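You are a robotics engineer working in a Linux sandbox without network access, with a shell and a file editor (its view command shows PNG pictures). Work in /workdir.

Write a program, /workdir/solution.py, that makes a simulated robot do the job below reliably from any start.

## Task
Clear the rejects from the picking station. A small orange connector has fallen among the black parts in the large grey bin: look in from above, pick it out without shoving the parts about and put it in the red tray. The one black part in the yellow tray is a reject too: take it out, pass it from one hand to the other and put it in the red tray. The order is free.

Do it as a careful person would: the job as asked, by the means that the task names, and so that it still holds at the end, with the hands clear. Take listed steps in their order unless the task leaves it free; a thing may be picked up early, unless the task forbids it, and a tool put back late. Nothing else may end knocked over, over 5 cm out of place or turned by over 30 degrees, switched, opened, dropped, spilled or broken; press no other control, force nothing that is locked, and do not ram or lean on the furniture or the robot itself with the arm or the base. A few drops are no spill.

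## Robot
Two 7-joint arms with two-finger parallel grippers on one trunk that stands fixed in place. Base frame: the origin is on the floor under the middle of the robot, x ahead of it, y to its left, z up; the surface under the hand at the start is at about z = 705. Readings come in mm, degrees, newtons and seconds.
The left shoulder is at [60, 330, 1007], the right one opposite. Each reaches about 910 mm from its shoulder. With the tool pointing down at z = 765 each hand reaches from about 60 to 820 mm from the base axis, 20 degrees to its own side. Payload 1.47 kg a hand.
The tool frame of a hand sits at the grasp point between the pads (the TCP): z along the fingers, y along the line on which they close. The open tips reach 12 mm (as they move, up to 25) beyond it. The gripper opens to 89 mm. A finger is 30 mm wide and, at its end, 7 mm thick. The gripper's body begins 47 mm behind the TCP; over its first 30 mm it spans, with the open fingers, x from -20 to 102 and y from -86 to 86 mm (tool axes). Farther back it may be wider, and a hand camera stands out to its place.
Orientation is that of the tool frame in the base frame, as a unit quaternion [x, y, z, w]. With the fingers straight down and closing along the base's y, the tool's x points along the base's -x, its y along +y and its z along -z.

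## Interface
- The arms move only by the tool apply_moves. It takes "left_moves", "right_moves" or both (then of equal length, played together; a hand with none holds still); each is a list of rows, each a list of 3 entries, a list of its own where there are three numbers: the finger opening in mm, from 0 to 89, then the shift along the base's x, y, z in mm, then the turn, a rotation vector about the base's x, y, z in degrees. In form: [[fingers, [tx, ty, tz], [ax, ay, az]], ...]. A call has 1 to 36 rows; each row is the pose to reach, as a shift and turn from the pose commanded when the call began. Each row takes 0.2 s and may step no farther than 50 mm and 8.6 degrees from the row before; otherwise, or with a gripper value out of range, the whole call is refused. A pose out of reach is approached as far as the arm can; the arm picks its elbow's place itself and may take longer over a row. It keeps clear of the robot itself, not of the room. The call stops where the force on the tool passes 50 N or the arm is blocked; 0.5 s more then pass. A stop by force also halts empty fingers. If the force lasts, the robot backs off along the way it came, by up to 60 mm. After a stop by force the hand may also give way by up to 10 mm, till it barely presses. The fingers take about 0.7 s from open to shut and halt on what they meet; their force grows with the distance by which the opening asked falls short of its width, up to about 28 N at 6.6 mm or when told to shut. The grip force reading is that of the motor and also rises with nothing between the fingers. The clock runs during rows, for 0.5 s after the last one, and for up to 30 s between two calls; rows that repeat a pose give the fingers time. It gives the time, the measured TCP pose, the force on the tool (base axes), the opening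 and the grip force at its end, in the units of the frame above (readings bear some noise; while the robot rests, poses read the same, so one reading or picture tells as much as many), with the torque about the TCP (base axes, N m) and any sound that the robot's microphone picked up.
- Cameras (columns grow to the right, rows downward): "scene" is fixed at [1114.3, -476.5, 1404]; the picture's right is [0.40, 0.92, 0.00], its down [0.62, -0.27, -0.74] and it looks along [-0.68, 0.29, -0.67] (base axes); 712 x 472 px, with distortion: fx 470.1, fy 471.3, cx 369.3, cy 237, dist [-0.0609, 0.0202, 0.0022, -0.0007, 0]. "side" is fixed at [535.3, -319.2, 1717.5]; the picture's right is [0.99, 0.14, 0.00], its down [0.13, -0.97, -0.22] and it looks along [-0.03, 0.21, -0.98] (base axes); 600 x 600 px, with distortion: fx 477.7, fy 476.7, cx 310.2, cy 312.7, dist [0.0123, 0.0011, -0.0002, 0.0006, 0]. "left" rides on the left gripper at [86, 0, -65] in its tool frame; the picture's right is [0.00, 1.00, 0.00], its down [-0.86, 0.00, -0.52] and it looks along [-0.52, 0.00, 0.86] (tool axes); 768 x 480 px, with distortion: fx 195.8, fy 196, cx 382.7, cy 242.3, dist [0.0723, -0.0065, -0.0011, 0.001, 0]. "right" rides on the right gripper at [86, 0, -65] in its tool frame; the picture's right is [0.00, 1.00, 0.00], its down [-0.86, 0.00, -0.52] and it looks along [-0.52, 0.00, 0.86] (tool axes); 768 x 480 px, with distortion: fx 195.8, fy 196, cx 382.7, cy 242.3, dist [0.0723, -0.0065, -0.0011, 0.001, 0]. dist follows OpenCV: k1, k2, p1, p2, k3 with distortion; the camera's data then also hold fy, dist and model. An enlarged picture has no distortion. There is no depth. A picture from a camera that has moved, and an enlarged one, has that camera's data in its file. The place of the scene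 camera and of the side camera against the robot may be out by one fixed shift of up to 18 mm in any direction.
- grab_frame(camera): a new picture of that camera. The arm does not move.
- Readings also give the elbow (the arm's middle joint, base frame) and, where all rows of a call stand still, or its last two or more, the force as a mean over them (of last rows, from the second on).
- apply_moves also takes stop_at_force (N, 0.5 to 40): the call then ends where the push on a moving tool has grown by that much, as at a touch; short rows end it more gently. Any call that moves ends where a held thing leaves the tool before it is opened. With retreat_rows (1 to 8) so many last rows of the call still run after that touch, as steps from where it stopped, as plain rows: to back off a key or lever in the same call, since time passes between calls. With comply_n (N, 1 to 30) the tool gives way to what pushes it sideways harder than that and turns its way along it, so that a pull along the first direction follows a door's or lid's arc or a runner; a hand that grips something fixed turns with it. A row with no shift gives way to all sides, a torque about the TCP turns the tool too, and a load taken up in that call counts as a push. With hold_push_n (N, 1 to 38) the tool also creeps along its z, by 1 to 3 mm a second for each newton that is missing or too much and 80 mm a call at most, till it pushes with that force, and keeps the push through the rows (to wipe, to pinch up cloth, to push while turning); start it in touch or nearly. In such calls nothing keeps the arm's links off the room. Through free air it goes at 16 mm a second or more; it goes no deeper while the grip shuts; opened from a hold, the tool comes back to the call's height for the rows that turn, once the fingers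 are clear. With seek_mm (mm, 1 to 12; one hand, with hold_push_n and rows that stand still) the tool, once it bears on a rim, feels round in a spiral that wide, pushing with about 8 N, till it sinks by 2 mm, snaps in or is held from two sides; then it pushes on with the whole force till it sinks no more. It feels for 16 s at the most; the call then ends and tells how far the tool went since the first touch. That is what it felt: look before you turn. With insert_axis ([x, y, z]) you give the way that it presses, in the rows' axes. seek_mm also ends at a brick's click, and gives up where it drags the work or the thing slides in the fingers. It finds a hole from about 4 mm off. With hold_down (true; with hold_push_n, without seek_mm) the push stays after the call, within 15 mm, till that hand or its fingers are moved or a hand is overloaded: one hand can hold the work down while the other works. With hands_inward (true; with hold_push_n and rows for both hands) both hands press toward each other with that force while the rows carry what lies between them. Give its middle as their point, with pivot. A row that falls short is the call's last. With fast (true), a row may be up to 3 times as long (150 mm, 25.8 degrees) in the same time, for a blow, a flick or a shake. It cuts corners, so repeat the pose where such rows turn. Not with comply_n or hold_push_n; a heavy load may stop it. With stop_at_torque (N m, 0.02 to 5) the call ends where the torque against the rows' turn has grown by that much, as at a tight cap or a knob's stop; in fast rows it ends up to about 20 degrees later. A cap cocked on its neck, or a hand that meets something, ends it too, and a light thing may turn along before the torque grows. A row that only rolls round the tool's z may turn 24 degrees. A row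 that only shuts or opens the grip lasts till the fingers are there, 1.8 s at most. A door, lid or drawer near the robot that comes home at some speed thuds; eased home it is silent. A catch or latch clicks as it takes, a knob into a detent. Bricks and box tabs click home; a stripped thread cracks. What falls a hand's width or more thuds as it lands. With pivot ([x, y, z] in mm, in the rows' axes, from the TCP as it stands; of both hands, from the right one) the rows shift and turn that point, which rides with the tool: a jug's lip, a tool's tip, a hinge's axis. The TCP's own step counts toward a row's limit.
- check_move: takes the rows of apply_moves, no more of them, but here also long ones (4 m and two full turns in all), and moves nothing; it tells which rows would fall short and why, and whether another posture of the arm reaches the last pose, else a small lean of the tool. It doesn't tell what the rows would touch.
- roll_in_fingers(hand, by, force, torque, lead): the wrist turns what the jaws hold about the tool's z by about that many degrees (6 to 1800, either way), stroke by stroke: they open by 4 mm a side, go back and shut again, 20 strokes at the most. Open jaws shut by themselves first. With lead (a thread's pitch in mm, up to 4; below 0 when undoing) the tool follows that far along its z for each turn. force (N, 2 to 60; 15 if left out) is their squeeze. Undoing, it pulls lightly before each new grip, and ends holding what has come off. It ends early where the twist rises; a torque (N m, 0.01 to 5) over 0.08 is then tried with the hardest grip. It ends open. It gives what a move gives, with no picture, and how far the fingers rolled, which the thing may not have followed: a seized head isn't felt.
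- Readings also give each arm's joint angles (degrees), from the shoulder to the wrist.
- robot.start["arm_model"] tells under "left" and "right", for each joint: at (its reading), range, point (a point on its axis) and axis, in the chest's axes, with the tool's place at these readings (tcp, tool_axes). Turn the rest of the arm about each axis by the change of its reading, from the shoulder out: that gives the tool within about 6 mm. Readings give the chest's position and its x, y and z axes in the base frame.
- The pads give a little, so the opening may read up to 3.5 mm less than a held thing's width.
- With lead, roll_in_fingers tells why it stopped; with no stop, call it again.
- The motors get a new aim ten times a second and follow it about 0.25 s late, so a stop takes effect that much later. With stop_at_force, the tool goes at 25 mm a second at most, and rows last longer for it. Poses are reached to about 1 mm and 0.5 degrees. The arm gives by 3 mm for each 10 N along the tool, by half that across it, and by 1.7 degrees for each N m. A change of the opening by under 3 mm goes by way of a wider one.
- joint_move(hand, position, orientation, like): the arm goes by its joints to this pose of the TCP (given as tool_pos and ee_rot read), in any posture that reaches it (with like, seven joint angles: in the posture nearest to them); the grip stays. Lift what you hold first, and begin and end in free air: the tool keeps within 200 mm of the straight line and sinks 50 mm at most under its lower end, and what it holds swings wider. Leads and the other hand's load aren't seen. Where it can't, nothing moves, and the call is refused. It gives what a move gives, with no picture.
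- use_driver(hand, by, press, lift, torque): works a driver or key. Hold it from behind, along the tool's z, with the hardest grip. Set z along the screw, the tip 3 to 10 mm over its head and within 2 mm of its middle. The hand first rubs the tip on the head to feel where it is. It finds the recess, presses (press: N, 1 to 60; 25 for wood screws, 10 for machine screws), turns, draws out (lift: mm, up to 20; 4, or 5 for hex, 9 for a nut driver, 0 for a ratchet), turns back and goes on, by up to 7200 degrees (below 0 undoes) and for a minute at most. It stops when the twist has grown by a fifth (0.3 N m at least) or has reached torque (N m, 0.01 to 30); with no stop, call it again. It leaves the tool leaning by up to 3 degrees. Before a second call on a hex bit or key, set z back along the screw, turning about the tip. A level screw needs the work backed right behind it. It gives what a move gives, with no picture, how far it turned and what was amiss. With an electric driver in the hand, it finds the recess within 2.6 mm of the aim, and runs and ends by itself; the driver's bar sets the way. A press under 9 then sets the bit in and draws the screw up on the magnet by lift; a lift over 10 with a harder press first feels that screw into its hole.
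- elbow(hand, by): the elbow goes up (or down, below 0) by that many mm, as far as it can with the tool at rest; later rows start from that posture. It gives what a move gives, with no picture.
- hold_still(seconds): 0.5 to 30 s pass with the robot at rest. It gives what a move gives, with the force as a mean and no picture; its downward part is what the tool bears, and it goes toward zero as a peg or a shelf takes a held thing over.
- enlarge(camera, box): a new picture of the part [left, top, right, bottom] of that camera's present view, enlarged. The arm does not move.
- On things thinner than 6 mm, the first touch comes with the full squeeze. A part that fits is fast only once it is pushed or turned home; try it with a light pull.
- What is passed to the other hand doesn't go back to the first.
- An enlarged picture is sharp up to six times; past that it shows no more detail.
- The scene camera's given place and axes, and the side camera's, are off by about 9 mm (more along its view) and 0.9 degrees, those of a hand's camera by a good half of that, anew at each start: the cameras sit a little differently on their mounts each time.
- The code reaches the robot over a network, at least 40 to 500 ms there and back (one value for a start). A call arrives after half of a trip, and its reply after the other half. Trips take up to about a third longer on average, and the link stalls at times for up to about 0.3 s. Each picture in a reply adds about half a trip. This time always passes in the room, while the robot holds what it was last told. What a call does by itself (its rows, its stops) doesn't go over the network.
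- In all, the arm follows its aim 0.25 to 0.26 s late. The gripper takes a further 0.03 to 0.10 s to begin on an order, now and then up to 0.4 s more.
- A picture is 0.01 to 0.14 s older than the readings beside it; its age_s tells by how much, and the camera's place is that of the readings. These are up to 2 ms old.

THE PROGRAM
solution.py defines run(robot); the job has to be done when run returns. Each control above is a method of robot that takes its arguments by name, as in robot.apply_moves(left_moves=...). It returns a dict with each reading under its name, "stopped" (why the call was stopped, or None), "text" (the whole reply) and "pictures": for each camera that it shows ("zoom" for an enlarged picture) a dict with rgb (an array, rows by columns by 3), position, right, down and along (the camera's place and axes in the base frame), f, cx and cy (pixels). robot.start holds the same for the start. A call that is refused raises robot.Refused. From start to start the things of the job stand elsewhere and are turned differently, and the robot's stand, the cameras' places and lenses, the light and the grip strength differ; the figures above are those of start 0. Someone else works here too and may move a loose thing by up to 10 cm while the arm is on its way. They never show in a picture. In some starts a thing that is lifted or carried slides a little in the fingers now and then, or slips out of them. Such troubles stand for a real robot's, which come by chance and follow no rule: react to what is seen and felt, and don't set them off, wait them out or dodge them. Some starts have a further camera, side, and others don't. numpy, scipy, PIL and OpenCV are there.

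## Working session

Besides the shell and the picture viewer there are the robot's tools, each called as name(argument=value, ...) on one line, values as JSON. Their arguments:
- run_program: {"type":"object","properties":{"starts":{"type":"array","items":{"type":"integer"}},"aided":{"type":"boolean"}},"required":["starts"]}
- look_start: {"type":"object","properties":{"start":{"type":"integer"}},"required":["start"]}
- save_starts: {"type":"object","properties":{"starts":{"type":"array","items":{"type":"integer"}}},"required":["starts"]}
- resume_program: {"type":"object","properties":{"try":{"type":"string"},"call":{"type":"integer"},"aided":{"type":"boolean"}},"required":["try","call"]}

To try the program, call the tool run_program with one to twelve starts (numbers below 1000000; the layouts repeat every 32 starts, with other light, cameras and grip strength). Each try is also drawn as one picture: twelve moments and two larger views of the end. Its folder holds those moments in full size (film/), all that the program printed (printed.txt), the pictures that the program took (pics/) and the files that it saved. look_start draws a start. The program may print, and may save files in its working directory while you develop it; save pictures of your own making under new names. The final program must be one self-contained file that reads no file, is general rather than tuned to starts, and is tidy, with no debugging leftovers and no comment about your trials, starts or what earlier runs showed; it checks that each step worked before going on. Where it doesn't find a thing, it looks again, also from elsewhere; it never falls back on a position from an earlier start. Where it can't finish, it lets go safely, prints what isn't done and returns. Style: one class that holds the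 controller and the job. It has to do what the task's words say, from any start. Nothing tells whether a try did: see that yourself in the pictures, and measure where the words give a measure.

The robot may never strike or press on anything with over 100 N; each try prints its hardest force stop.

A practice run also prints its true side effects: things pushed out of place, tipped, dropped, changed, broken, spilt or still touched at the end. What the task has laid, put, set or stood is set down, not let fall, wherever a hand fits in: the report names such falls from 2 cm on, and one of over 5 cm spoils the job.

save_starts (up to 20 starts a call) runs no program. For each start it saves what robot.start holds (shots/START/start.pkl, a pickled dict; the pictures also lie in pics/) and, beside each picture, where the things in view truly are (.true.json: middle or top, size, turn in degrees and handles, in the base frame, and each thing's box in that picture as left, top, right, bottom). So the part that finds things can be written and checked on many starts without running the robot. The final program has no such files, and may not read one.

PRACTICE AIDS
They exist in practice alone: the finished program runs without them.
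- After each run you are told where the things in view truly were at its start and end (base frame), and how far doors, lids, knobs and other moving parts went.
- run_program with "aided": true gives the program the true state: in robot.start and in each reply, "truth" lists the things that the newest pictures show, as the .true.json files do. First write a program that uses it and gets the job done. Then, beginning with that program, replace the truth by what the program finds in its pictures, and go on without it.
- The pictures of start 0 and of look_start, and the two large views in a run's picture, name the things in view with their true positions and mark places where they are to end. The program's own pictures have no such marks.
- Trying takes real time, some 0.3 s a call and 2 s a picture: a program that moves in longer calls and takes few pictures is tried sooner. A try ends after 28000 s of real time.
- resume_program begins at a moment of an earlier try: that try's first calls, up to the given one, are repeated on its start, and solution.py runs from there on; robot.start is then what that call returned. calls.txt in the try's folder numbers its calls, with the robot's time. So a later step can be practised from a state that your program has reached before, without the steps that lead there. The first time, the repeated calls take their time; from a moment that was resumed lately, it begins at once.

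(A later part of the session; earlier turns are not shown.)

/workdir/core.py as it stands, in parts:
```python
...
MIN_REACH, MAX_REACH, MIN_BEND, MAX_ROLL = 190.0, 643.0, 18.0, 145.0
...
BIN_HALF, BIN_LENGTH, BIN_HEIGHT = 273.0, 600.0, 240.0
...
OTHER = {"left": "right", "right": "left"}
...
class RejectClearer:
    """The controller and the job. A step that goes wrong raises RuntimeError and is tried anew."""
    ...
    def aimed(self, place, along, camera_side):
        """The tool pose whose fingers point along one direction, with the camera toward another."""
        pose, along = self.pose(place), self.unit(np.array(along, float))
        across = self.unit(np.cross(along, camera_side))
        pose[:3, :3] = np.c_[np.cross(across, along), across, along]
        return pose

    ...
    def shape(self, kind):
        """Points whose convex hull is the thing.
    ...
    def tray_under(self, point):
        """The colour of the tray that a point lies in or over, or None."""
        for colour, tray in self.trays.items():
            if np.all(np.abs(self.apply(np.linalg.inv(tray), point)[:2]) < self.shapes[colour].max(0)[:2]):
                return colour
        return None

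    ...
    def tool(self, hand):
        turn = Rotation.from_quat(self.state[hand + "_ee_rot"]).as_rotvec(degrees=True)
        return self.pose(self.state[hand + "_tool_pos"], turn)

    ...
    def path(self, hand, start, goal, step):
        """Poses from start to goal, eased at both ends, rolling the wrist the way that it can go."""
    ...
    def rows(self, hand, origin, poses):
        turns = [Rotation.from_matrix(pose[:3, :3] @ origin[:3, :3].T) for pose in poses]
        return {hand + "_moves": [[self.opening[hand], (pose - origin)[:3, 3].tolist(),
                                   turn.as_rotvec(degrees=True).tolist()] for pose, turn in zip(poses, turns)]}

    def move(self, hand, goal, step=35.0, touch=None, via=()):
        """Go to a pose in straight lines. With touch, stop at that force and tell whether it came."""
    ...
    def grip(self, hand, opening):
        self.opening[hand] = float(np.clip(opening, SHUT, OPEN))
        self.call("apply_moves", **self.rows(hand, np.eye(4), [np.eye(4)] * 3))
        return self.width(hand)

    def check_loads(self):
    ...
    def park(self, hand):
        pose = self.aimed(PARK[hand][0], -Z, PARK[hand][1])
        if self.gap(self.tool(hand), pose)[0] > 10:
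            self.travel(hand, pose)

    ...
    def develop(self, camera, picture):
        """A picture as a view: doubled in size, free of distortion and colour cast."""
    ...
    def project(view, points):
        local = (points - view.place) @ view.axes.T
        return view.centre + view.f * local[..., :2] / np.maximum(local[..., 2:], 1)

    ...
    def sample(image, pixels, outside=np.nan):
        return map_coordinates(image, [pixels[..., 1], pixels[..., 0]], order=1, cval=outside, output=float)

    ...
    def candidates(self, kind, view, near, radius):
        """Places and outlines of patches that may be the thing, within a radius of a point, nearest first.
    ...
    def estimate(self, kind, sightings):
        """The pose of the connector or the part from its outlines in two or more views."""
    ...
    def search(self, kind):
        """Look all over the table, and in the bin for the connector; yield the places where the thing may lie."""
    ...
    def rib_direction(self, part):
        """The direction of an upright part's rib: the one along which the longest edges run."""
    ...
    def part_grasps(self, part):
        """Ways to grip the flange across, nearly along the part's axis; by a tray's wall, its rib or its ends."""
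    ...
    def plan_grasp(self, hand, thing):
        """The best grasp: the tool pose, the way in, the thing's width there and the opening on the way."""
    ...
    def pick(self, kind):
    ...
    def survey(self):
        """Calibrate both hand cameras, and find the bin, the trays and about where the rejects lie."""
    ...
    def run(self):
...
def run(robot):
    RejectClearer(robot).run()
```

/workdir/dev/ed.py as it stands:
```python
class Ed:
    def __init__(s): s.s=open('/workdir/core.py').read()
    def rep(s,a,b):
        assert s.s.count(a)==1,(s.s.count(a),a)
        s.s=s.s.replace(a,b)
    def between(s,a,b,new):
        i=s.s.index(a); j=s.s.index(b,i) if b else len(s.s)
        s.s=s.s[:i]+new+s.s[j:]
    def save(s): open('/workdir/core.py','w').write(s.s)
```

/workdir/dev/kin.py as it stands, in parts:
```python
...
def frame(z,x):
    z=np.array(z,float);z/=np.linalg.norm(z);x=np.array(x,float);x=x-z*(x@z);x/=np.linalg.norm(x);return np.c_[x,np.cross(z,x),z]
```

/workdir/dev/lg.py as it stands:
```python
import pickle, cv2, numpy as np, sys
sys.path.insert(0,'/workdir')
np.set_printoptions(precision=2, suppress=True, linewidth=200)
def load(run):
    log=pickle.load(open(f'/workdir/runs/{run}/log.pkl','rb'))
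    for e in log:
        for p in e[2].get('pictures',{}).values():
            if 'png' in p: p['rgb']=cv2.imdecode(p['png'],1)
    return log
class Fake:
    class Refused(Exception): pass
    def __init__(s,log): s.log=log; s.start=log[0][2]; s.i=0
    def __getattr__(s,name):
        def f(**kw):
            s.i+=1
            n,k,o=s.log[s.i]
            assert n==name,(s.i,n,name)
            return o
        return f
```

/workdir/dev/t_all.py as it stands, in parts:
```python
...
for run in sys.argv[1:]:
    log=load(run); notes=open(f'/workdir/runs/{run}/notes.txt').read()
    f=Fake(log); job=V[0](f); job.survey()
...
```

```bash
cd /workdir && python3 - <<'EOF'
import sys,re; sys.path.insert(0,'dev')
from ed import Ed
e=Ed()
e.between('''                high, front = (self.bin @''','''                return [[], [tool @''','''                y = np.clip(y, 110 - BIN_HALF, BIN_HALF - 110)
                high, front = (self.bin @ self.aimed([ahead, y, BIN_HEIGHT + 110], [0.64, 0, -0.77], X)
                               for ahead in (np.clip(x, 70, 135), -100))
''')
e.between('''            guesses = [self.pose(middle, yaw * Z) @ self.pose(turn=tilt * X)''','''        fits = []
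        for guess''','''            yaws = {0: (0, 90), 70: range(0, 360, 60), 160: range(0, 360, 90)}
            guesses = [self.pose(middle, yaw * Z) @ self.pose(turn=tilt * X) for tilt in yaws for yaw in yaws[tilt]]
''')
e.between('''            left = kind == "part" and not self.passed''','''            self.park(OTHER[hand])
            thing =''','''            in_reach = stretch < MAX_REACH - 10 or self.tray_under(spot) == "yellow"
            hand = "left" if kind == "part" and not self.passed and in_reach else "right"
''')
e.between('''            shades = [self.sample(view.value''','''        return self.pose(turn=max(range(0, 180, 3)''','''            shades = [self.sample(view.value, self.project(view, points), 0) for view, _ in part.sightings]
            return np.abs(np.median(np.diff(np.sqrt(shades).reshape(len(shades), 21, -1)), axis=1)).sum()

''')
e.rep('''                cost = 12 * skew + 14 * abs(across[2]) + 8 * slant + abs(shift) / 8 - 2 * shift * np.clip(length[2], -0.3, 0.3)
''','''                rise = shift * np.clip(length[2], -0.3, 0.3)
                cost = 12 * skew + 14 * abs(across[2]) + 8 * slant + abs(shift) / 8 - 2 * rise
''')
e.between('''        if lying:
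            headings = [''','''            across = self.pose(turn=heading''','''        if lying:
            bearing = np.degrees(np.arctan2(axis[1], axis[0]))
            headings, leans = (bearing - 90, bearing + 90), range(-50, 51, 10)
        else:
            headings, leans = range(-180, 180, 10), (0, -20, 20)
        for heading, lean, depth in itertools.product(headings, leans, (22, 16)):
''')
e.rep('''        if (self.move(hand, self.pose(-36 * grasp.way) @ tool, 8, touch=4) or self.move(hand, tool, 3, touch=3)):''',
      '''        if self.move(hand, self.pose(-36 * grasp.way) @ tool, 8, touch=4) or self.move(hand, tool, 3, touch=3):''')
e.rep('''    def pick(self, kind):
''','''    def pick(self, kind):
        """Find the thing, feel the way down round it, grip it and lift it."""
''')
e.rep('''    def check_loads(self):
''','''    def check_loads(self):
        """Keep track of where held things are, and notice when the fingers have lost one."""
''')
e.rep('''    def rows(self, hand, origin, poses):
''','''    def rows(self, hand, origin, poses):
        """Poses as the argument of apply_moves."""
''')
e.rep('''    def grip(self, hand, opening):
''','''    def grip(self, hand, opening):
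        """Set the finger opening and give the width that the fingers reach."""
''')
e.rep('''"""Ways to grip the orange body across; toward its higher end it stands clearer of what lies round it."""''',
'''"""Ways to grip the orange body across, as (tool pose, width, finger margins, cost).

        Toward its higher end it stands clearer of what lies round it.
        """''')
e.rep('''    def run(self):
''','''    def run(self):
        """Do the job. The second pass takes up whatever the first left undone."""
''')
e.rep('''Lengths are in mm, angles in degrees, forces in N. Poses are 4 x 4 matrices in the base frame.
''','''The hand cameras find the bin, the trays and both rejects. The right hand lifts the connector out of the bin.
The left hand takes the part from the yellow tray and passes it to the right. Both are set down in the red tray
by touch.

Lengths are in mm, angles in degrees, forces in N. Poses are 4 x 4 matrices in the base frame.
''')
e.rep('''HEAP = (150.0, 0.0, 100.0)
''','')
e.rep('''# Where each hand waits, and the side that its camera is on there.
PARK = {"left": ((380, 200, 1020), (0.5, -1, 0)), "right": ((380, -460, 1020), (1, 0, 0))}
OTHER''','''# Where to look into the bin. Its frame starts under the middle of the near rim, with x pointing in.
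HEAP = (150.0, 0.0, 100.0)

# Where each hand waits, and the side that its camera is on there.
PARK = {"left": ((380, 200, 1020), (0.5, -1, 0)), "right": ((380, -460, 1020), (1, 0, 0))}

OTHER''')
e.save()
EOF
awk 'length>120{print FILENAME": "FNR": "length": "$0}' core.py; cp core.py solution.py; python3 -c "import solution"; sed -n 1,62p solution.py; grep -n "open(\|truth\|pickle\|print(" solution.py; python3 - <<'EOF'
import sys; sys.path.insert(0,'/workdir/dev')
from lg import *
import core, core_v5
from types import SimpleNamespace as N
# the tidied code must give the same rib direction and grasps as before
log=load('013_start107'); res=[]
for mod in (core_v5,core):
    job=mod.RejectClearer(Fake(log)); job.survey(); S=[]
    for i in [i for i,e in enumerate(log) if e[0]=='grab_frame' and e[1]['camera']=='left' and i>28][:3]:
        job.state.update(log[i-1][2]); v=job.develop('left',log[i][2]['pictures']['left'])
        S+=[(v,p) for _,p in job.candidates('part',v,job.last_seen['part'],130)[:1]]
    pose,err=job.estimate('part',S); th=N(kind='part',pose=pose,sightings=S)
    print(pose[:3,3],round(err,3),job.rib_direction(th),job.plan_grasp('left',th).tool[:3,3],len(list(job.part_grasps(th))))
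EOF
```

```text
"""Clear the rejects from the picking station.

The hand cameras find the bin, the trays and both rejects. The right hand lifts the connector out of the bin.
The left hand takes the part from the yellow tray and passes it to the right. Both are set down in the red tray
by touch.

Lengths are in mm, angles in degrees, forces in N. Poses are 4 x 4 matrices in the base frame.
"""
import itertools
from types import SimpleNamespace

import cv2
import numpy as np
from scipy.ndimage import map_coordinates
from scipy.optimize import least_squares, minimize
from scipy.spatial.transform import Rotation

X, Y, Z = np.eye(3)

# The robot.
OPEN, SHUT = 89.0, 0.0
CAMERA_PLACE = np.array([86.0, 0.0, -65.0])
CAMERA_AXES = np.array([[0, 1, 0], [-0.856, 0, -0.5171], [-0.5171, 0, 0.856]])
UPPER_ARM, FOREARM, WRIST_OFFSET, WRIST_TO_TCP = 297.7, 351.2, 76.0, 247.0
MIN_REACH, MAX_REACH, MIN_BEND, MAX_ROLL = 190.0, 643.0, 18.0, 145.0

# Sizes of the things at the station.
TABLE = 705.0
TRAY_HALF, TRAY_HEIGHT, TRAY_WALL, TRAY_FLOOR = 80.0, 35.0, 3.5, 4.0
BIN_HALF, BIN_LENGTH, BIN_HEIGHT = 273.0, 600.0, 240.0
CONNECTOR_WIDTH, FLANGE_WIDTH, RIB_WIDTH, PART_LENGTH = 30.0, 60.0, 6.0, 46.0
HUES = {"red": (-15, 7.5), "connector": (7.5, 29), "yellow": (31, 66), "blue": (-160, -115)}

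# Where to look into the bin. Its frame starts under the middle of the near rim, with x pointing in.
HEAP = (150.0, 0.0, 100.0)

# Where each hand waits, and the side that its camera is on there.
PARK = {"left": ((380, 200, 1020), (0.5, -1, 0)), "right": ((380, -460, 1020), (1, 0, 0))}

OTHER = {"left": "right", "right": "left"}
HOVER = 55.0
REJECTS = ("connector", "part")
ROUNDS = 10


class RejectClearer:
    """The controller and the job. A step that goes wrong raises RuntimeError and is tried anew."""

    def __init__(self, robot):
        self.robot = robot
        self.state = dict(robot.start)
        self.opening = {"left": OPEN, "right": OPEN}
        self.mount = {"left": np.zeros(3), "right": np.zeros(3)}
        self.held = {"left": None, "right": None}
        self.shapes = {kind: self.shape(kind) for kind in ("part", *HUES)}
        self.bin = None
        self.trays = {}
        self.last_seen = {}
        self.failed_grasps = []
        self.passed = False
        self.delivered = []

1019:                print(f"Trouble: {trouble}.")
1030:            print(f"The {kind} lies in the red tray." if kind in self.delivered
[499.42 -39.41 736.56] 0.199 [0. 1. 0.] [499.42 -39.41 735.26] 218
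[499.42 -39.41 736.56] 0.199 [0. 1. 0.] [499.42 -39.41 735.26] 218
```

run_program(starts=[22,23,24,25,26,27,28,29,30])

```text
start 22: the program ran to its end; ended at 149 s after 64 calls; force stops 0; side effects: none; picture: runs/014_start22/film.png
truly, at the start (base frame, mm): orange connector middle [864.0, -244.0, 817.0], turned 49.0 degrees; red tray middle [393.0, -351.0, 722.0], turned 172.0 degrees; cracked plastic part middle [500.0, -40.0, 729.0], turned -90.0 degrees; yellow tray middle [500.0, -40.0, 722.0], turned -90.0 degrees; black plastic part middle [552.0, -398.0, 729.0], turned -70.0 degrees; black plastic part middle [550.0, -490.0, 729.0], turned -20.0 degrees; yellow test button middle [535.0, 335.0, 752.0], slid to -0.0 (shut 0.0, open 4.0); black plastic part middle [626.0, -400.0, 729.0], turned 30.0 degrees; blue tray middle [590.0, -445.0, 722.0], turned -90.0 degrees; black plastic part middle [767.0, -57.0, 765.0], turned -100.0 degrees; parts scale middle [360.0, -601.0, 714.0], turned -90.0 degrees; black plastic part middle [751.0, -177.0, 766.0], turned 17.0 degrees; black plastic part middle [775.0, -92.0, 731.0], turned 18.0 degrees; tester air valve middle [538.0, 420.0, 758.0], turned to 0.0 degrees (shut 0.0, open 90.0)
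truly, at the end (base frame, mm): orange connector middle [428.0, -341.0, 724.0], turned -103.0 degrees; red tray middle [394.0, -351.0, 722.0], turned 172.0 degrees; cracked plastic part middle [364.0, -350.0, 729.0], turned -47.0 degrees; parts scale middle [360.0, -601.0, 714.0], turned -90.0 degrees; black plastic part middle [550.0, -490.0, 729.0], turned -20.0 degrees; yellow test button middle [535.0, 335.0, 752.0], slid to -0.0 (shut 0.0, open 4.0); black plastic part middle [552.0, -398.0, 729.0], turned -70.0 degrees; parts scale tare button middle [274.0, -656.0, 724.0], slid to -0.0 (shut 0.0, open 2.0); blue tray middle [590.0, -445.0, 722.0], turned -90.0 degrees; tester air valve middle [538.0, 420.0, 758.0], turned to 0.0 degrees (shut 0.0, open 90.0); black plastic part middle [626.0, -400.0, 729.0], turned 30.0 degrees; yellow tray middle [500.0, -40.0, 722.0], turned -90.0 degrees
truly, parts that move: yellow test button slides from 0 (shut) to 4 (open) mm: -0 at the start, -0 to -0 on the way, -0 at the end; tester air valve turns from 0 (shut) to 90 (open) degrees: 0 at the start, 0 to 0 on the way, 0 at the end; parts scale tare button slides from 0 (shut) to 2 (open) mm: -0 at the start, -0 to -0 on the way, -0 at the end
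The connector lies in the red tray.
The part lies in the red tray.

start 23: the program ran to its end; ended at 246 s after 102 calls; force stops 0; side effects: none; picture: runs/014_start23/film.png
truly, at the start (base frame, mm): orange connector middle [864.0, -195.0, 817.0], turned 49.0 degrees; red tray middle [385.0, -289.0, 722.0], turned -101.0 degrees; cracked plastic part middle [500.0, 10.0, 729.0], turned -90.0 degrees; yellow tray middle [500.0, 10.0, 722.0], turned -90.0 degrees; black plastic part middle [550.0, -440.0, 729.0], turned -20.0 degrees; black plastic part middle [552.0, -348.0, 729.0], turned -70.0 degrees; blue tray middle [590.0, -395.0, 722.0], turned -90.0 degrees; black plastic part middle [626.0, -350.0, 729.0], turned 30.0 degrees; parts scale middle [360.0, -551.0, 714.0], turned -90.0 degrees; black plastic part middle [756.0, -376.0, 771.0], turned -130.0 degrees; black plastic part middle [750.0, -463.0, 743.0], turned -66.0 degrees; black plastic part middle [744.0, -322.0, 750.0], turned -93.0 degrees; black plastic part middle [797.0, -412.0, 777.0], turned 116.0 degrees; black plastic part middle [767.0, -7.0, 765.0], turned -100.0 degrees; black plastic part middle [803.0, -472.0, 768.0], turned 60.0 degrees; black plastic part middle [757.0, -371.0, 731.0], turned 51.0 degrees
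truly, at the end (base frame, mm): orange connector middle [421.0, -292.0, 724.0], turned -105.0 degrees; red tray middle [385.0, -289.0, 722.0], turned -101.0 degrees; cracked plastic part middle [356.0, -285.0, 729.0], turned -36.0 degrees; parts scale middle [360.0, -551.0, 714.0], turned -90.0 degrees; black plastic part middle [550.0, -440.0, 729.0], turned -20.0 degrees; parts scale tare button middle [274.0, -606.0, 724.0], slid to -0.0 (shut 0.0, open 2.0); black plastic part middle [552.0, -348.0, 729.0], turned -70.0 degrees; yellow test button middle [535.0, 385.0, 752.0], slid to -0.0 (shut 0.0, open 4.0); blue tray middle [590.0, -395.0, 722.0], turned -90.0 degrees; yellow tray middle [500.0, 10.0, 722.0], turned -90.0 degrees; black plastic part middle [626.0, -350.0, 729.0], turned 30.0 degrees; tester air valve middle [539.0, 470.0, 758.0], turned to 0.0 degrees (shut 0.0, open 90.0); red power switch middle [550.0, -757.0, 770.0], turned to 90.0 degrees (shut 0.0, open 90.0)
truly, parts that move: yellow test button slides from 0 (shut) to 4 (open) mm: -0 at the start, -0 to -0 on the way, -0 at the end; tester air valve turns from 0 (shut) to 90 (open) degrees: 0 at the start, 0 to 0 on the way, 0 at the end; parts scale tare button slides from 0 (shut) to 2 (open) mm: -0 at the start, -0 to -0 on the way, -0 at the end; red power switch turns from 0 (shut) to 90 (open) degrees: 90 at the start, 90 to 90 on the way, 90 at the end
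Trouble: the part has moved.
Trouble: the fingers met something beside the part.
The connector lies in the red tray.
The part lies in the red tray.

start 24: the program ran to its end; ended at 151 s after 65 calls; force stops 0; side effects: none; picture: runs/014_start24/film.png
truly, at the start (base frame, mm): orange connector middle [864.0, -245.0, 817.0], turned 49.0 degrees; red tray middle [403.0, -259.0, 722.0], turned 177.0 degrees; cracked plastic part middle [500.0, -40.0, 729.0], turned -90.0 degrees; yellow tray middle [500.0, -40.0, 722.0], turned -90.0 degrees; black plastic part middle [552.0, -398.0, 729.0], turned -70.0 degrees; black plastic part middle [550.0, -490.0, 729.0], turned -20.0 degrees; black plastic part middle [626.0, -400.0, 729.0], turned 30.0 degrees; blue tray middle [590.0, -445.0, 722.0], turned -90.0 degrees; parts scale middle [360.0, -601.0, 714.0], turned -90.0 degrees; yellow test button middle [535.0, 335.0, 752.0], slid to -0.0 (shut 0.0, open 4.0)
truly, at the end (base frame, mm): orange connector middle [370.0, -247.0, 724.0], turned -89.0 degrees; red tray middle [404.0, -259.0, 722.0], turned 177.0 degrees; cracked plastic part middle [433.0, -260.0, 729.0], turned -32.0 degrees; parts scale middle [360.0, -601.0, 714.0], turned -90.0 degrees; black plastic part middle [550.0, -490.0, 729.0], turned -20.0 degrees; yellow test button middle [535.0, 335.0, 752.0], slid to -0.0 (shut 0.0, open 4.0); black plastic part middle [552.0, -398.0, 729.0], turned -70.0 degrees; parts scale tare button middle [274.0, -656.0, 724.0], slid to -0.0 (shut 0.0, open 2.0); blue tray middle [590.0, -445.0, 722.0], turned -90.0 degrees; tester air valve middle [539.0, 420.0, 758.0], turned to 0.0 degrees (shut 0.0, open 90.0); black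 plastic part middle [626.0, -400.0, 729.0], turned 30.0 degrees; yellow tray middle [500.0, -40.0, 722.0], turned -90.0 degrees
truly, parts that move: yellow test button slides from 0 (shut) to 4 (open) mm: -0 at the start, -0 to -0 on the way, -0 at the end; tester air valve turns from 0 (shut) to 90 (open) degrees: 0 at the start, 0 to 0 on the way, 0 at the end; parts scale tare button slides from 0 (shut) to 2 (open) mm: -0 at the start, -0 to -0 on the way, -0 at the end
The connector lies in the red tray.
The part lies in the red tray.

start 25: the program ran to its end; ended at 149 s after 64 calls; force stops 0; side effects: none; picture: runs/014_start25/film.png
truly, at the start (base frame, mm): orange connector middle [864.0, -244.0, 817.0], turned 49.0 degrees; red tray middle [346.0, -277.0, 722.0], turned -160.0 degrees; cracked plastic part middle [500.0, -40.0, 729.0], turned -90.0 degrees; yellow tray middle [500.0, -40.0, 722.0], turned -90.0 degrees; black plastic part middle [767.0, -57.0, 765.0], turned -100.0 degrees; black plastic part middle [552.0, -398.0, 729.0], turned -70.0 degrees; black plastic part middle [550.0, -490.0, 729.0], turned -20.0 degrees; yellow test button middle [535.0, 335.0, 752.0], slid to -0.0 (shut 0.0, open 4.0); black plastic part middle [751.0, -177.0, 766.0], turned 17.0 degrees; black plastic part middle [775.0, -92.0, 731.0], turned 18.0 degrees; black plastic part middle [626.0, -400.0, 729.0], turned 30.0 degrees; blue tray middle [590.0, -445.0, 722.0], turned -90.0 degrees; parts scale middle [360.0, -601.0, 714.0], turned -90.0 degrees; black plastic part middle [808.0, -126.0, 753.0], turned -42.0 degrees; black plastic part middle [750.0, -216.0, 742.0], turned -165.0 degrees
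truly, at the end (base frame, mm): orange connector middle [315.0, -300.0, 724.0], turned 104.0 degrees; red tray middle [347.0, -277.0, 722.0], turned -160.0 degrees; cracked plastic part middle [373.0, -269.0, 729.0], turned -20.0 degrees; parts scale middle [360.0, -601.0, 714.0], turned -90.0 degrees; black plastic part middle [550.0, -490.0, 729.0], turned -20.0 degrees; yellow test button middle [535.0, 335.0, 752.0], slid to -0.0 (shut 0.0, open 4.0); black plastic part middle [552.0, -398.0, 729.0], turned -70.0 degrees; parts scale tare button middle [274.0, -656.0, 724.0], slid to -0.0 (shut 0.0, open 2.0); blue tray middle [590.0, -445.0, 722.0], turned -90.0 degrees; tester air valve middle [538.0, 420.0, 758.0], turned to 0.0 degrees (shut 0.0, open 90.0); black plastic part middle [626.0, -400.0, 729.0], turned 30.0 degrees; yellow tray middle [500.0, -40.0, 722.0], turned -90.0 degrees
truly, parts that move: yellow test button slides from 0 (shut) to 4 (open) mm: -0 at the start, -0 to -0 on the way, -0 at the end; tester air valve turns from 0 (shut) to 90 (open) degrees: 0 at the start, 0 to 0 on the way, 0 at the end; parts scale tare button slides from 0 (shut) to 2 (open) mm: -0 at the start, -0 to -0 on the way, -0 at the end
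The connector lies in the red tray.
The part lies in the red tray.

start 26: the program ran to its end; ended at 191 s after 77 calls; force stops 0; side effects: none; picture: runs/014_start26/film.png
truly, at the start (base frame, mm): orange connector middle [864.0, -245.0, 817.0], turned 49.0 degrees; red tray middle [378.0, -279.0, 722.0], turned 167.0 degrees; cracked plastic part middle [500.0, -40.0, 729.0], turned -90.0 degrees; yellow tray middle [500.0, -40.0, 722.0], turned -90.0 degrees; black plastic part middle [552.0, -398.0, 729.0], turned -70.0 degrees; black plastic part middle [550.0, -490.0, 729.0], turned -20.0 degrees; yellow test button middle [535.0, 335.0, 752.0], slid to -0.0 (shut 0.0, open 4.0); black plastic part middle [626.0, -400.0, 729.0], turned 30.0 degrees; blue tray middle [590.0, -445.0, 722.0], turned -90.0 degrees; black plastic part middle [767.0, -57.0, 765.0], turned -100.0 degrees; parts scale middle [360.0, -601.0, 714.0], turned -90.0 degrees; black plastic part middle [756.0, -426.0, 771.0], turned -130.0 degrees; tester air valve middle [539.0, 420.0, 758.0], turned to 0.0 degrees (shut 0.0, open 90.0); black plastic part middle [751.0, -177.0, 766.0], turned 17.0 degrees; black plastic part middle [775.0, -92.0, 731.0], turned 18.0 degrees; black plastic part middle [744.0, -372.0, 750.0], turned -93.0 degrees
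truly, at the end (base frame, mm): orange connector middle [416.0, -276.0, 724.0], turned -107.0 degrees; red tray middle [380.0, -279.0, 722.0], turned 167.0 degrees; cracked plastic part middle [348.0, -270.0, 729.0], turned -77.0 degrees; parts scale middle [360.0, -601.0, 714.0], turned -90.0 degrees; black plastic part middle [550.0, -490.0, 729.0], turned -20.0 degrees; yellow test button middle [535.0, 335.0, 752.0], slid to -0.0 (shut 0.0, open 4.0); black plastic part middle [552.0, -398.0, 729.0], turned -70.0 degrees; parts scale tare button middle [274.0, -656.0, 724.0], slid to -0.0 (shut 0.0, open 2.0); blue tray middle [590.0, -445.0, 722.0], turned -90.0 degrees; tester air valve middle [539.0, 420.0, 758.0], turned to 0.0 degrees (shut 0.0, open 90.0); black plastic part middle [626.0, -400.0, 729.0], turned 30.0 degrees; yellow tray middle [500.0, -40.0, 722.0], turned -90.0 degrees
truly, parts that move: yellow test button slides from 0 (shut) to 4 (open) mm: -0 at the start, -0 to -0 on the way, -0 at the end; tester air valve turns from 0 (shut) to 90 (open) degrees: 0 at the start, 0 to 0 on the way, 0 at the end; parts scale tare button slides from 0 (shut) to 2 (open) mm: -0 at the start, -0 to -0 on the way, -0 at the end
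Trouble: the part has moved.
The connector lies in the red tray.
The part lies in the red tray.

start 27: the program ran to its end; ended at 152 s after 65 calls; force stops 0; side effects: none; picture: runs/014_start27/film.png
truly, at the start (base frame, mm): orange connector middle [864.0, -245.0, 817.0], turned 49.0 degrees; red tray middle [367.0, -285.0, 722.0], turned 90.0 degrees; cracked plastic part middle [500.0, -40.0, 729.0], turned -90.0 degrees; black plastic part middle [552.0, -398.0, 729.0], turned -70.0 degrees; black plastic part middle [550.0, -490.0, 729.0], turned -20.0 degrees; yellow tray middle [500.0, -40.0, 722.0], turned -90.0 degrees; black plastic part middle [626.0, -400.0, 729.0], turned 30.0 degrees; blue tray middle [590.0, -445.0, 722.0], turned -90.0 degrees; parts scale middle [360.0, -601.0, 714.0], turned -90.0 degrees; black plastic part middle [756.0, -426.0, 771.0], turned -130.0 degrees; black plastic part middle [744.0, -372.0, 750.0], turned -93.0 degrees; black plastic part middle [786.0, -375.0, 774.0], turned 128.0 degrees; black plastic part middle [750.0, -513.0, 743.0], turned -66.0 degrees; black plastic part middle [797.0, -462.0, 777.0], turned 116.0 degrees; black plastic part middle [770.0, -277.0, 783.0], turned 126.0 degrees; black plastic part middle [757.0, -421.0, 731.0], turned 51.0 degrees
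truly, at the end (base frame, mm): orange connector middle [330.0, -277.0, 724.0], turned -84.0 degrees; red tray middle [367.0, -285.0, 722.0], turned 90.0 degrees; cracked plastic part middle [393.0, -281.0, 729.0], turned -40.0 degrees; parts scale middle [360.0, -601.0, 714.0], turned -90.0 degrees; black plastic part middle [550.0, -490.0, 729.0], turned -20.0 degrees; yellow test button middle [535.0, 335.0, 752.0], slid to -0.0 (shut 0.0, open 4.0); black plastic part middle [552.0, -398.0, 729.0], turned -70.0 degrees; parts scale tare button middle [274.0, -656.0, 724.0], slid to -0.0 (shut 0.0, open 2.0); blue tray middle [590.0, -445.0, 722.0], turned -90.0 degrees; tester air valve middle [539.0, 420.0, 758.0], turned to 0.0 degrees (shut 0.0, open 90.0); black plastic part middle [626.0, -400.0, 729.0], turned 30.0 degrees; yellow tray middle [500.0, -40.0, 722.0], turned -90.0 degrees
truly, parts that move: yellow test button slides from 0 (shut) to 4 (open) mm: -0 at the start, -0 to -0 on the way, -0 at the end; tester air valve turns from 0 (shut) to 90 (open) degrees: 0 at the start, 0 to 0 on the way, 0 at the end; parts scale tare button slides from 0 (shut) to 2 (open) mm: -0 at the start, -0 to -0 on the way, -0 at the end
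The connector lies in the red tray.
The part lies in the red tray.

start 28: the program ran to its end; ended at 145 s after 64 calls; force stops 0; side effects: none; picture: runs/014_start28/film.png
truly, at the start (base frame, mm): orange connector middle [864.0, -244.0, 817.0], turned 49.0 degrees; red tray middle [382.0, -269.0, 722.0], turned -28.0 degrees; cracked plastic part middle [500.0, -40.0, 729.0], turned -90.0 degrees; black plastic part middle [552.0, -398.0, 729.0], turned -70.0 degrees; black plastic part middle [550.0, -490.0, 729.0], turned -20.0 degrees; black plastic part middle [626.0, -400.0, 729.0], turned 30.0 degrees; blue tray middle [590.0, -445.0, 722.0], turned -90.0 degrees; yellow tray middle [500.0, -40.0, 722.0], turned -90.0 degrees; black plastic part middle [756.0, -426.0, 771.0], turned -130.0 degrees; black plastic part middle [745.0, -372.0, 750.0], turned -93.0 degrees; parts scale middle [360.0, -601.0, 714.0], turned -90.0 degrees; black plastic part middle [770.0, -277.0, 783.0], turned 126.0 degrees; black plastic part middle [786.0, -375.0, 774.0], turned 128.0 degrees; black plastic part middle [749.0, -298.0, 744.0], turned 59.0 degrees; black plastic part middle [797.0, -462.0, 777.0], turned 116.0 degrees; black plastic part middle [751.0, -513.0, 743.0], turned -66.0 degrees
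truly, at the end (base frame, mm): orange connector middle [412.0, -282.0, 724.0], turned -121.0 degrees; red tray middle [382.0, -269.0, 722.0], turned -28.0 degrees; cracked plastic part middle [354.0, -258.0, 729.0], turned -68.0 degrees; parts scale middle [360.0, -601.0, 714.0], turned -90.0 degrees; black plastic part middle [550.0, -490.0, 729.0], turned -20.0 degrees; yellow test button middle [535.0, 335.0, 752.0], slid to -0.0 (shut 0.0, open 4.0); black plastic part middle [552.0, -398.0, 729.0], turned -70.0 degrees; parts scale tare button middle [274.0, -656.0, 724.0], slid to -0.0 (shut 0.0, open 2.0); blue tray middle [590.0, -445.0, 722.0], turned -90.0 degrees; tester air valve middle [538.0, 420.0, 758.0], turned to 0.0 degrees (shut 0.0, open 90.0); black plastic part middle [626.0, -400.0, 729.0], turned 30.0 degrees; yellow tray middle [500.0, -40.0, 722.0], turned -90.0 degrees
truly, parts that move: yellow test button slides from 0 (shut) to 4 (open) mm: -0 at the start, -0 to -0 on the way, -0 at the end; tester air valve turns from 0 (shut) to 90 (open) degrees: 0 at the start, 0 to 0 on the way, 0 at the end; parts scale tare button slides from 0 (shut) to 2 (open) mm: -0 at the start, -0 to -0 on the way, -0 at the end
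The connector lies in the red tray.
The part lies in the red tray.

start 29: the program ran to its end; ended at 151 s after 64 calls; force stops 0; side effects: none; picture: runs/014_start29/film.png
truly, at the start (base frame, mm): orange connector middle [864.0, -294.0, 817.0], turned 49.0 degrees; red tray middle [457.0, -288.0, 722.0], turned 91.0 degrees; cracked plastic part middle [500.0, -90.0, 729.0], turned -90.0 degrees; black plastic part middle [552.0, -448.0, 729.0], turned -70.0 degrees; yellow tray middle [500.0, -90.0, 722.0], turned -90.0 degrees; black plastic part middle [550.0, -540.0, 729.0], turned -20.0 degrees; black plastic part middle [626.0, -450.0, 729.0], turned 30.0 degrees; blue tray middle [590.0, -495.0, 722.0], turned -90.0 degrees; yellow test button middle [535.0, 285.0, 752.0], slid to -0.0 (shut 0.0, open 4.0); parts scale middle [360.0, -651.0, 714.0], turned -90.0 degrees; black plastic part middle [745.0, -422.0, 750.0], turned -93.0 degrees; black plastic part middle [770.0, -327.0, 783.0], turned 126.0 degrees; black plastic part middle [767.0, -107.0, 765.0], turned -100.0 degrees; black plastic part middle [749.0, -348.0, 744.0], turned 59.0 degrees; black plastic part middle [756.0, -476.0, 771.0], turned -130.0 degrees; black plastic part middle [751.0, -227.0, 766.0], turned 17.0 degrees
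truly, at the end (base frame, mm): orange connector middle [490.0, -273.0, 724.0], turned -91.0 degrees; red tray middle [459.0, -288.0, 722.0], turned 91.0 degrees; cracked plastic part middle [424.0, -288.0, 729.0], turned -38.0 degrees; yellow test button middle [535.0, 285.0, 752.0], slid to -0.0 (shut 0.0, open 4.0); black plastic part middle [552.0, -448.0, 729.0], turned -70.0 degrees; black plastic part middle [550.0, -540.0, 729.0], turned -20.0 degrees; tester air valve middle [538.0, 370.0, 758.0], turned to 0.0 degrees (shut 0.0, open 90.0); parts scale middle [360.0, -651.0, 714.0], turned -90.0 degrees; blue tray middle [590.0, -495.0, 722.0], turned -90.0 degrees; black plastic part middle [626.0, -450.0, 729.0], turned 30.0 degrees; parts scale tare button middle [274.0, -706.0, 724.0], slid to -0.0 (shut 0.0, open 2.0); yellow tray middle [500.0, -90.0, 722.0], turned -90.0 degrees
truly, parts that move: yellow test button slides from 0 (shut) to 4 (open) mm: -0 at the start, -0 to -0 on the way, -0 at the end; tester air valve turns from 0 (shut) to 90 (open) degrees: 0 at the start, 0 to 0 on the way, 0 at the end; parts scale tare button slides from 0 (shut) to 2 (open) mm: -0 at the start, -0 to -0 on the way, -0 at the end
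The connector lies in the red tray.
The part lies in the red tray.

start 30: the program ran to its end; ended at 151 s after 64 calls; force stops 0; side effects: none; picture: runs/014_start30/film.png
truly, at the start (base frame, mm): orange connector middle [864.0, -245.0, 817.0], turned 49.0 degrees; red tray middle [540.0, -230.0, 722.0], turned -90.0 degrees; cracked plastic part middle [500.0, -40.0, 729.0], turned -90.0 degrees; yellow tray middle [500.0, -40.0, 722.0], turned -90.0 degrees; black plastic part middle [552.0, -398.0, 729.0], turned -70.0 degrees; black plastic part middle [767.0, -57.0, 765.0], turned -100.0 degrees; yellow test button middle [535.0, 335.0, 752.0], slid to -0.0 (shut 0.0, open 4.0); black plastic part middle [751.0, -177.0, 766.0], turned 17.0 degrees; black plastic part middle [626.0, -400.0, 729.0], turned 30.0 degrees; black plastic part middle [550.0, -490.0, 729.0], turned -20.0 degrees
truly, at the end (base frame, mm): orange connector middle [550.0, -264.0, 724.0], turned 176.0 degrees; red tray middle [540.0, -230.0, 722.0], turned -90.0 degrees; cracked plastic part middle [541.0, -200.0, 729.0], turned 50.0 degrees; parts scale middle [360.0, -601.0, 714.0], turned -90.0 degrees; black plastic part middle [550.0, -490.0, 729.0], turned -20.0 degrees; yellow test button middle [535.0, 335.0, 752.0], slid to -0.0 (shut 0.0, open 4.0); black plastic part middle [552.0, -398.0, 729.0], turned -70.0 degrees; parts scale tare button middle [274.0, -656.0, 724.0], slid to -0.0 (shut 0.0, open 2.0); blue tray middle [590.0, -445.0, 722.0], turned -90.0 degrees; tester air valve middle [539.0, 420.0, 758.0], turned to 0.0 degrees (shut 0.0, open 90.0); black plastic part middle [626.0, -400.0, 729.0], turned 30.0 degrees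; yellow tray middle [500.0, -40.0, 722.0], turned -90.0 degrees
truly, parts that move: yellow test button slides from 0 (shut) to 4 (open) mm: -0 at the start, -0 to -0 on the way, -0 at the end; tester air valve turns from 0 (shut) to 90 (open) degrees: 0 at the start, 0 to 0 on the way, 0 at the end; parts scale tare button slides from 0 (shut) to 2 (open) mm: -0 at the start, -0 to -0 on the way, -0 at the end
The connector lies in the red tray.
The part lies in the red tray.
```

```bash
cd /workdir && cmp core.py solution.py && ls runs/014_start23 runs/014_start23/film && sed -n 38,90p runs/014_start23/calls.txt | cut -c1-170
```

```text
runs/014_start23:
calls.txt
film
film.png
pics
printed.txt
solution.py

runs/014_start23/film:
00_0s.png
01_18s.png
02_35s.png
03_58s.png
04_77s.png
05_96s.png
06_107s.png
07_130s.png
08_157s.png
09_189s.png
10_215s.png
11_246s.png
38 91.9 s apply_moves
39 92.2 s grab_frame
40 96.0 s apply_moves
41 96.3 s grab_frame
42 99.4 s apply_moves
43 101.0 s apply_moves
44 101.3 s grab_frame
45 104.0 s apply_moves
46 104.4 s grab_frame
47 106.9 s apply_moves
48 107.2 s grab_frame
49 114.1 s apply_moves
50 114.5 s grab_frame
51 117.2 s apply_moves
52 119.9 s apply_moves
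53 122.7 s apply_moves
54 125.7 s apply_moves
55 127.3 s apply_moves
56 127.6 s grab_frame
57 130.3 s apply_moves
58 130.7 s grab_frame
59 133.2 s apply_moves
60 133.6 s grab_frame
61 140.3 s apply_moves
62 140.6 s grab_frame
63 143.4 s apply_moves
64 147.7 s apply_moves
65 149.3 s apply_moves
66 151.3 s apply_moves
67 154.6 s apply_moves
68 157.2 s apply_moves
69 158.9 s apply_moves
70 162.0 s apply_moves
71 165.4 s apply_moves
72 167.4 s apply_moves
73 167.8 s grab_frame
74 170.5 s apply_moves
75 170.9 s grab_frame
76 173.5 s apply_moves
77 173.8 s grab_frame
78 177.3 s apply_moves
79 177.7 s grab_frame
80 180.6 s apply_moves
81 184.6 s apply_moves
82 186.2 s apply_moves
83 189.0 s apply_moves
84 193.5 s apply_moves
85 198.0 s apply_moves
86 203.0 s apply_moves
87 204.9 s apply_moves
88 207.5 s apply_moves
89 210.6 s apply_moves
90 215.4 s apply_moves
```

View /workdir/runs/014_start23/film.png

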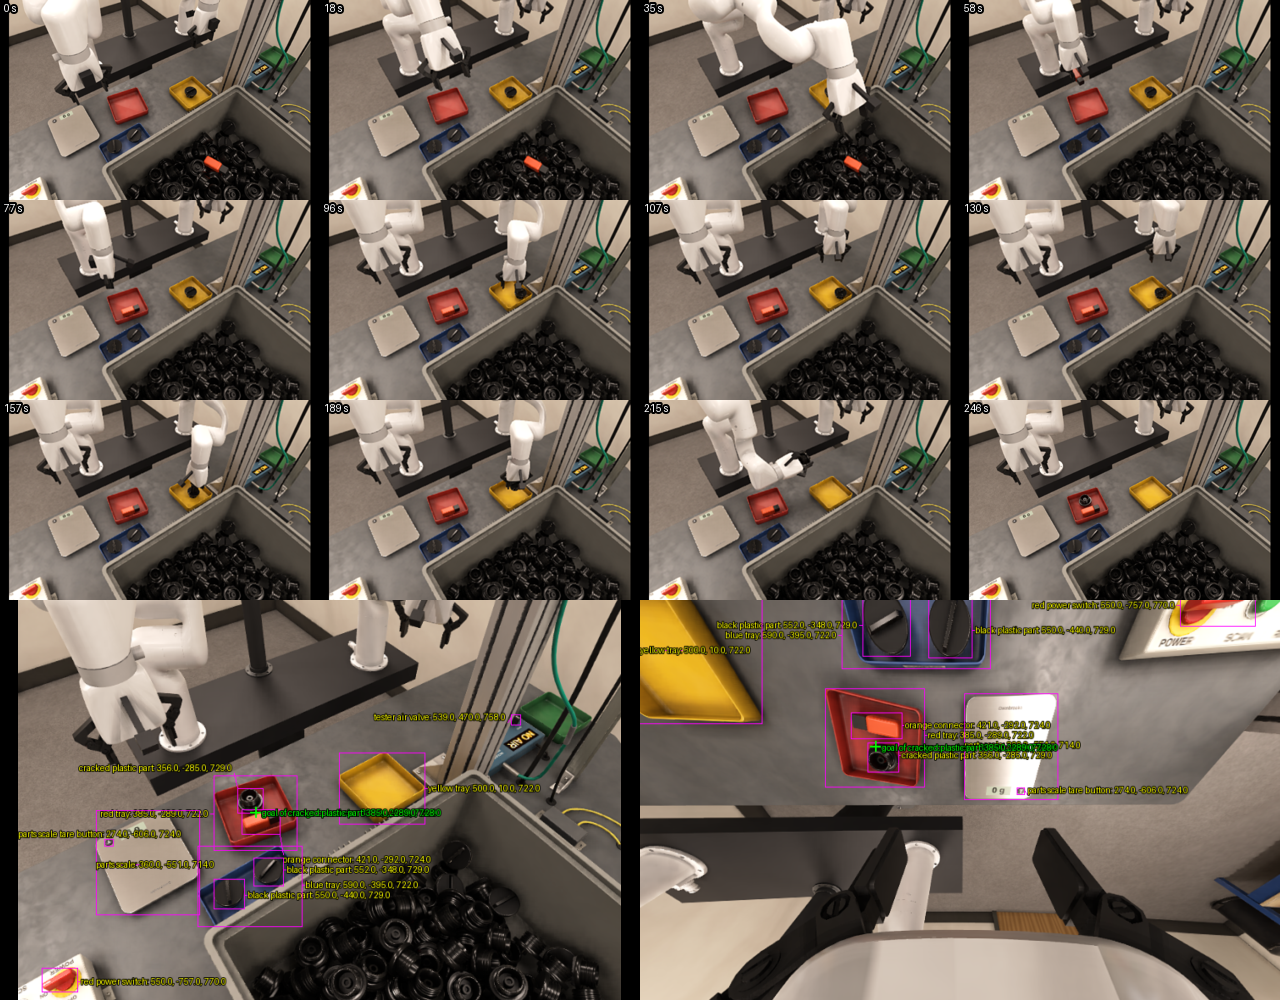

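```bash
cd /workdir && ls runs/014_start23/pics | grep png | tr '\n' ' '; python3 - <<'EOF'
import cv2,glob,json,numpy as np
d='/workdir/runs/014_start23/pics/'
fs=sorted(f for f in glob.glob(d+'*left.png'))
for f in fs:
    j=json.load(open(f[:-4]+'.json')); print(f.split('/')[-1],np.round(j['position']),np.round(j['along'],2),np.round(j['right'],2))
EOF
```

```text
000_left.png 000_right.png 000_scene.png 000_side.png 002_left.png 005_left.png 009_right.png 012_right.png 015_right.png 017_right.png 020_right.png 022_right.png 031_right.png 033_right.png 043_right.png 047_left.png 050_left.png 052_left.png 055_left.png 059_left.png 061_left.png 064_left.png 067_left.png 074_left.png 077_left.png 079_left.png 082_left.png 096_left.png 098_left.png 100_left.png 103_left.png 119_right.png 121_right.png 130_right.png 000_left.png [ 370.   73. 1053.] [ 0.52 -0.   -0.86] [0. 1. 0.]
002_left.png [ 293.   73. 1052.] [ 0.52 -0.   -0.86] [0. 1. 0.]
005_left.png [ 418.  123. 1087.] [-0.23  0.46 -0.86] [-0.9  -0.44  0.  ]
047_left.png [536. -44. 916.] [-0.51 -0.   -0.86] [-0. -1.  0.]
050_left.png [536.  57. 916.] [-0.52  0.   -0.85] [-0. -1. -0.]
052_left.png [538.   7. 914.] [-0.52  0.   -0.85] [-0. -1. -0.]
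055_left.png [571. -32. 853.] [-0.45  0.26 -0.86] [-0.5  -0.87  0.  ]
059_left.png [456.  -6. 916.] [-0.44  0.27 -0.86] [-0.51 -0.86 -0.01]
061_left.png [505.  78. 916.] [-0.45  0.26 -0.86] [-0.5  -0.87  0.  ]
064_left.png [480.  37. 914.] [-0.45  0.26 -0.86] [-0.5  -0.87  0.  ]
067_left.png [584. -18. 861.] [-0.33  0.4  -0.85] [-0.77 -0.64 -0.  ]
074_left.png [457. -13. 914.] [-0.45  0.27 -0.85] [-0.51 -0.86 -0.  ]
077_left.png [506.  76. 916.] [-0.45  0.26 -0.86] [-0.5  -0.87 -0.  ]
079_left.png [482.  29. 915.] [-0.45  0.26 -0.86] [-0.51 -0.86  0.01]
082_left.png [531. -37. 888.] [-0.    0.52 -0.85] [-1. -0. -0.]
096_left.png [474. -39. 916.] [-0.45  0.26 -0.86] [-0.5  -0.86 -0.  ]
098_left.png [523.  49. 915.] [-0.45  0.26 -0.86] [-0.5  -0.86 -0.  ]
100_left.png [499.   6. 916.] [-0.45  0.26 -0.86] [-0.5  -0.86 -0.  ]
103_left.png [581. -22. 854.] [-0.45  0.26 -0.86] [-0.5  -0.86 -0.  ]
```

```bash
cd /workdir && python3 - <<'EOF'
import cv2,numpy as np
d='/workdir/runs/014_start23/pics/'
ims=[cv2.resize(cv2.imread(d+f'{n}_left.png')[:400,134:634],(400,320)) for n in ('064','067','079','082')]
cv2.imwrite('dev/m1.png',np.hstack(ims))
EOF
```

```text
(no output)
```

View /workdir/dev/m1.png

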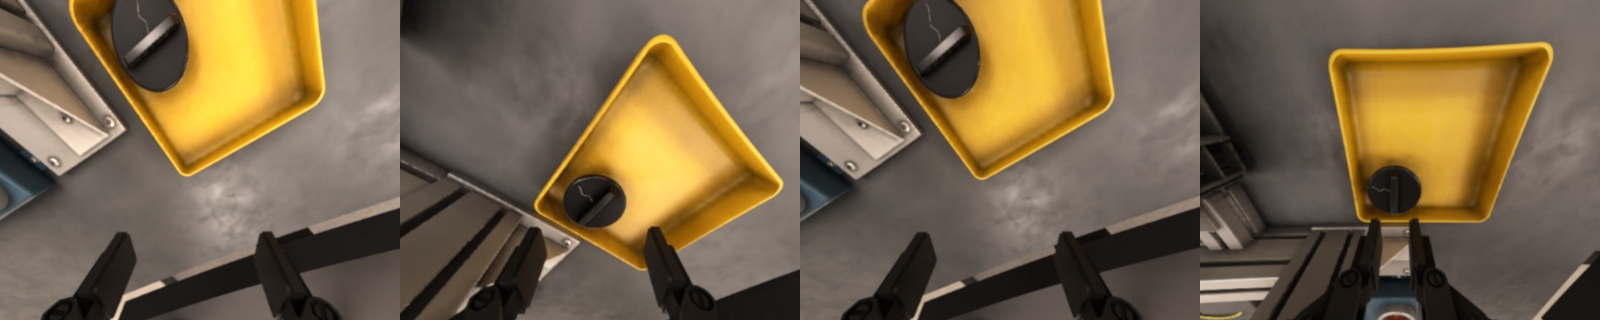

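```bash
cd /workdir && cat > dev/ends.py <<'EOF'
# montage: per try, the film frame nearest the hand-over and the last frame
import sys,glob,cv2,re,numpy as np
cols=[]
for run in sys.argv[1:]:
    d=f'/workdir/runs/{run}/'; fs=sorted(glob.glob(d+'film/*.png')); ts=[int(re.search(r'_(\d+)s',f.split('/')[-1]).group(1)) for f in fs]
    calls=[l.split() for l in open(d+'calls.txt') if l[0].isdigit()]
    moves=''.join('m' if c[-1]=='apply_moves' else 'g' for c in calls)
    m=list(re.finditer('m{10,}',moves))[-1]; t=float(calls[m.end()-4][1])
    k=int(np.argmin(np.abs(np.array(ts)-t))); col=[]
    for f in (fs[k],fs[-1]):
        im=cv2.imread(f); h,w=im.shape[:2]; im=cv2.resize(im[int(.08*h):int(.72*h),int(.2*w):int(.82*w)],(300,205),interpolation=cv2.INTER_AREA)
        cv2.putText(im,run[9:]+' '+f.split('_')[-1][:-4],(4,198),0,.55,(0,255,255),2); col.append(im)
    cols.append(np.vstack(col))
n=4 if len(cols)<=8 else 6
cols+=[cols[0]*0]*(-len(cols)%n)
cv2.imwrite('/workdir/dev/m1.png',np.vstack([np.hstack(cols[i:i+n]) for i in range(0,len(cols),n)]))
EOF
python3 dev/ends.py 014_start22 014_start24 014_start25 014_start26 014_start27 014_start28 014_start29 014_start30
```

```text
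(no output)
```

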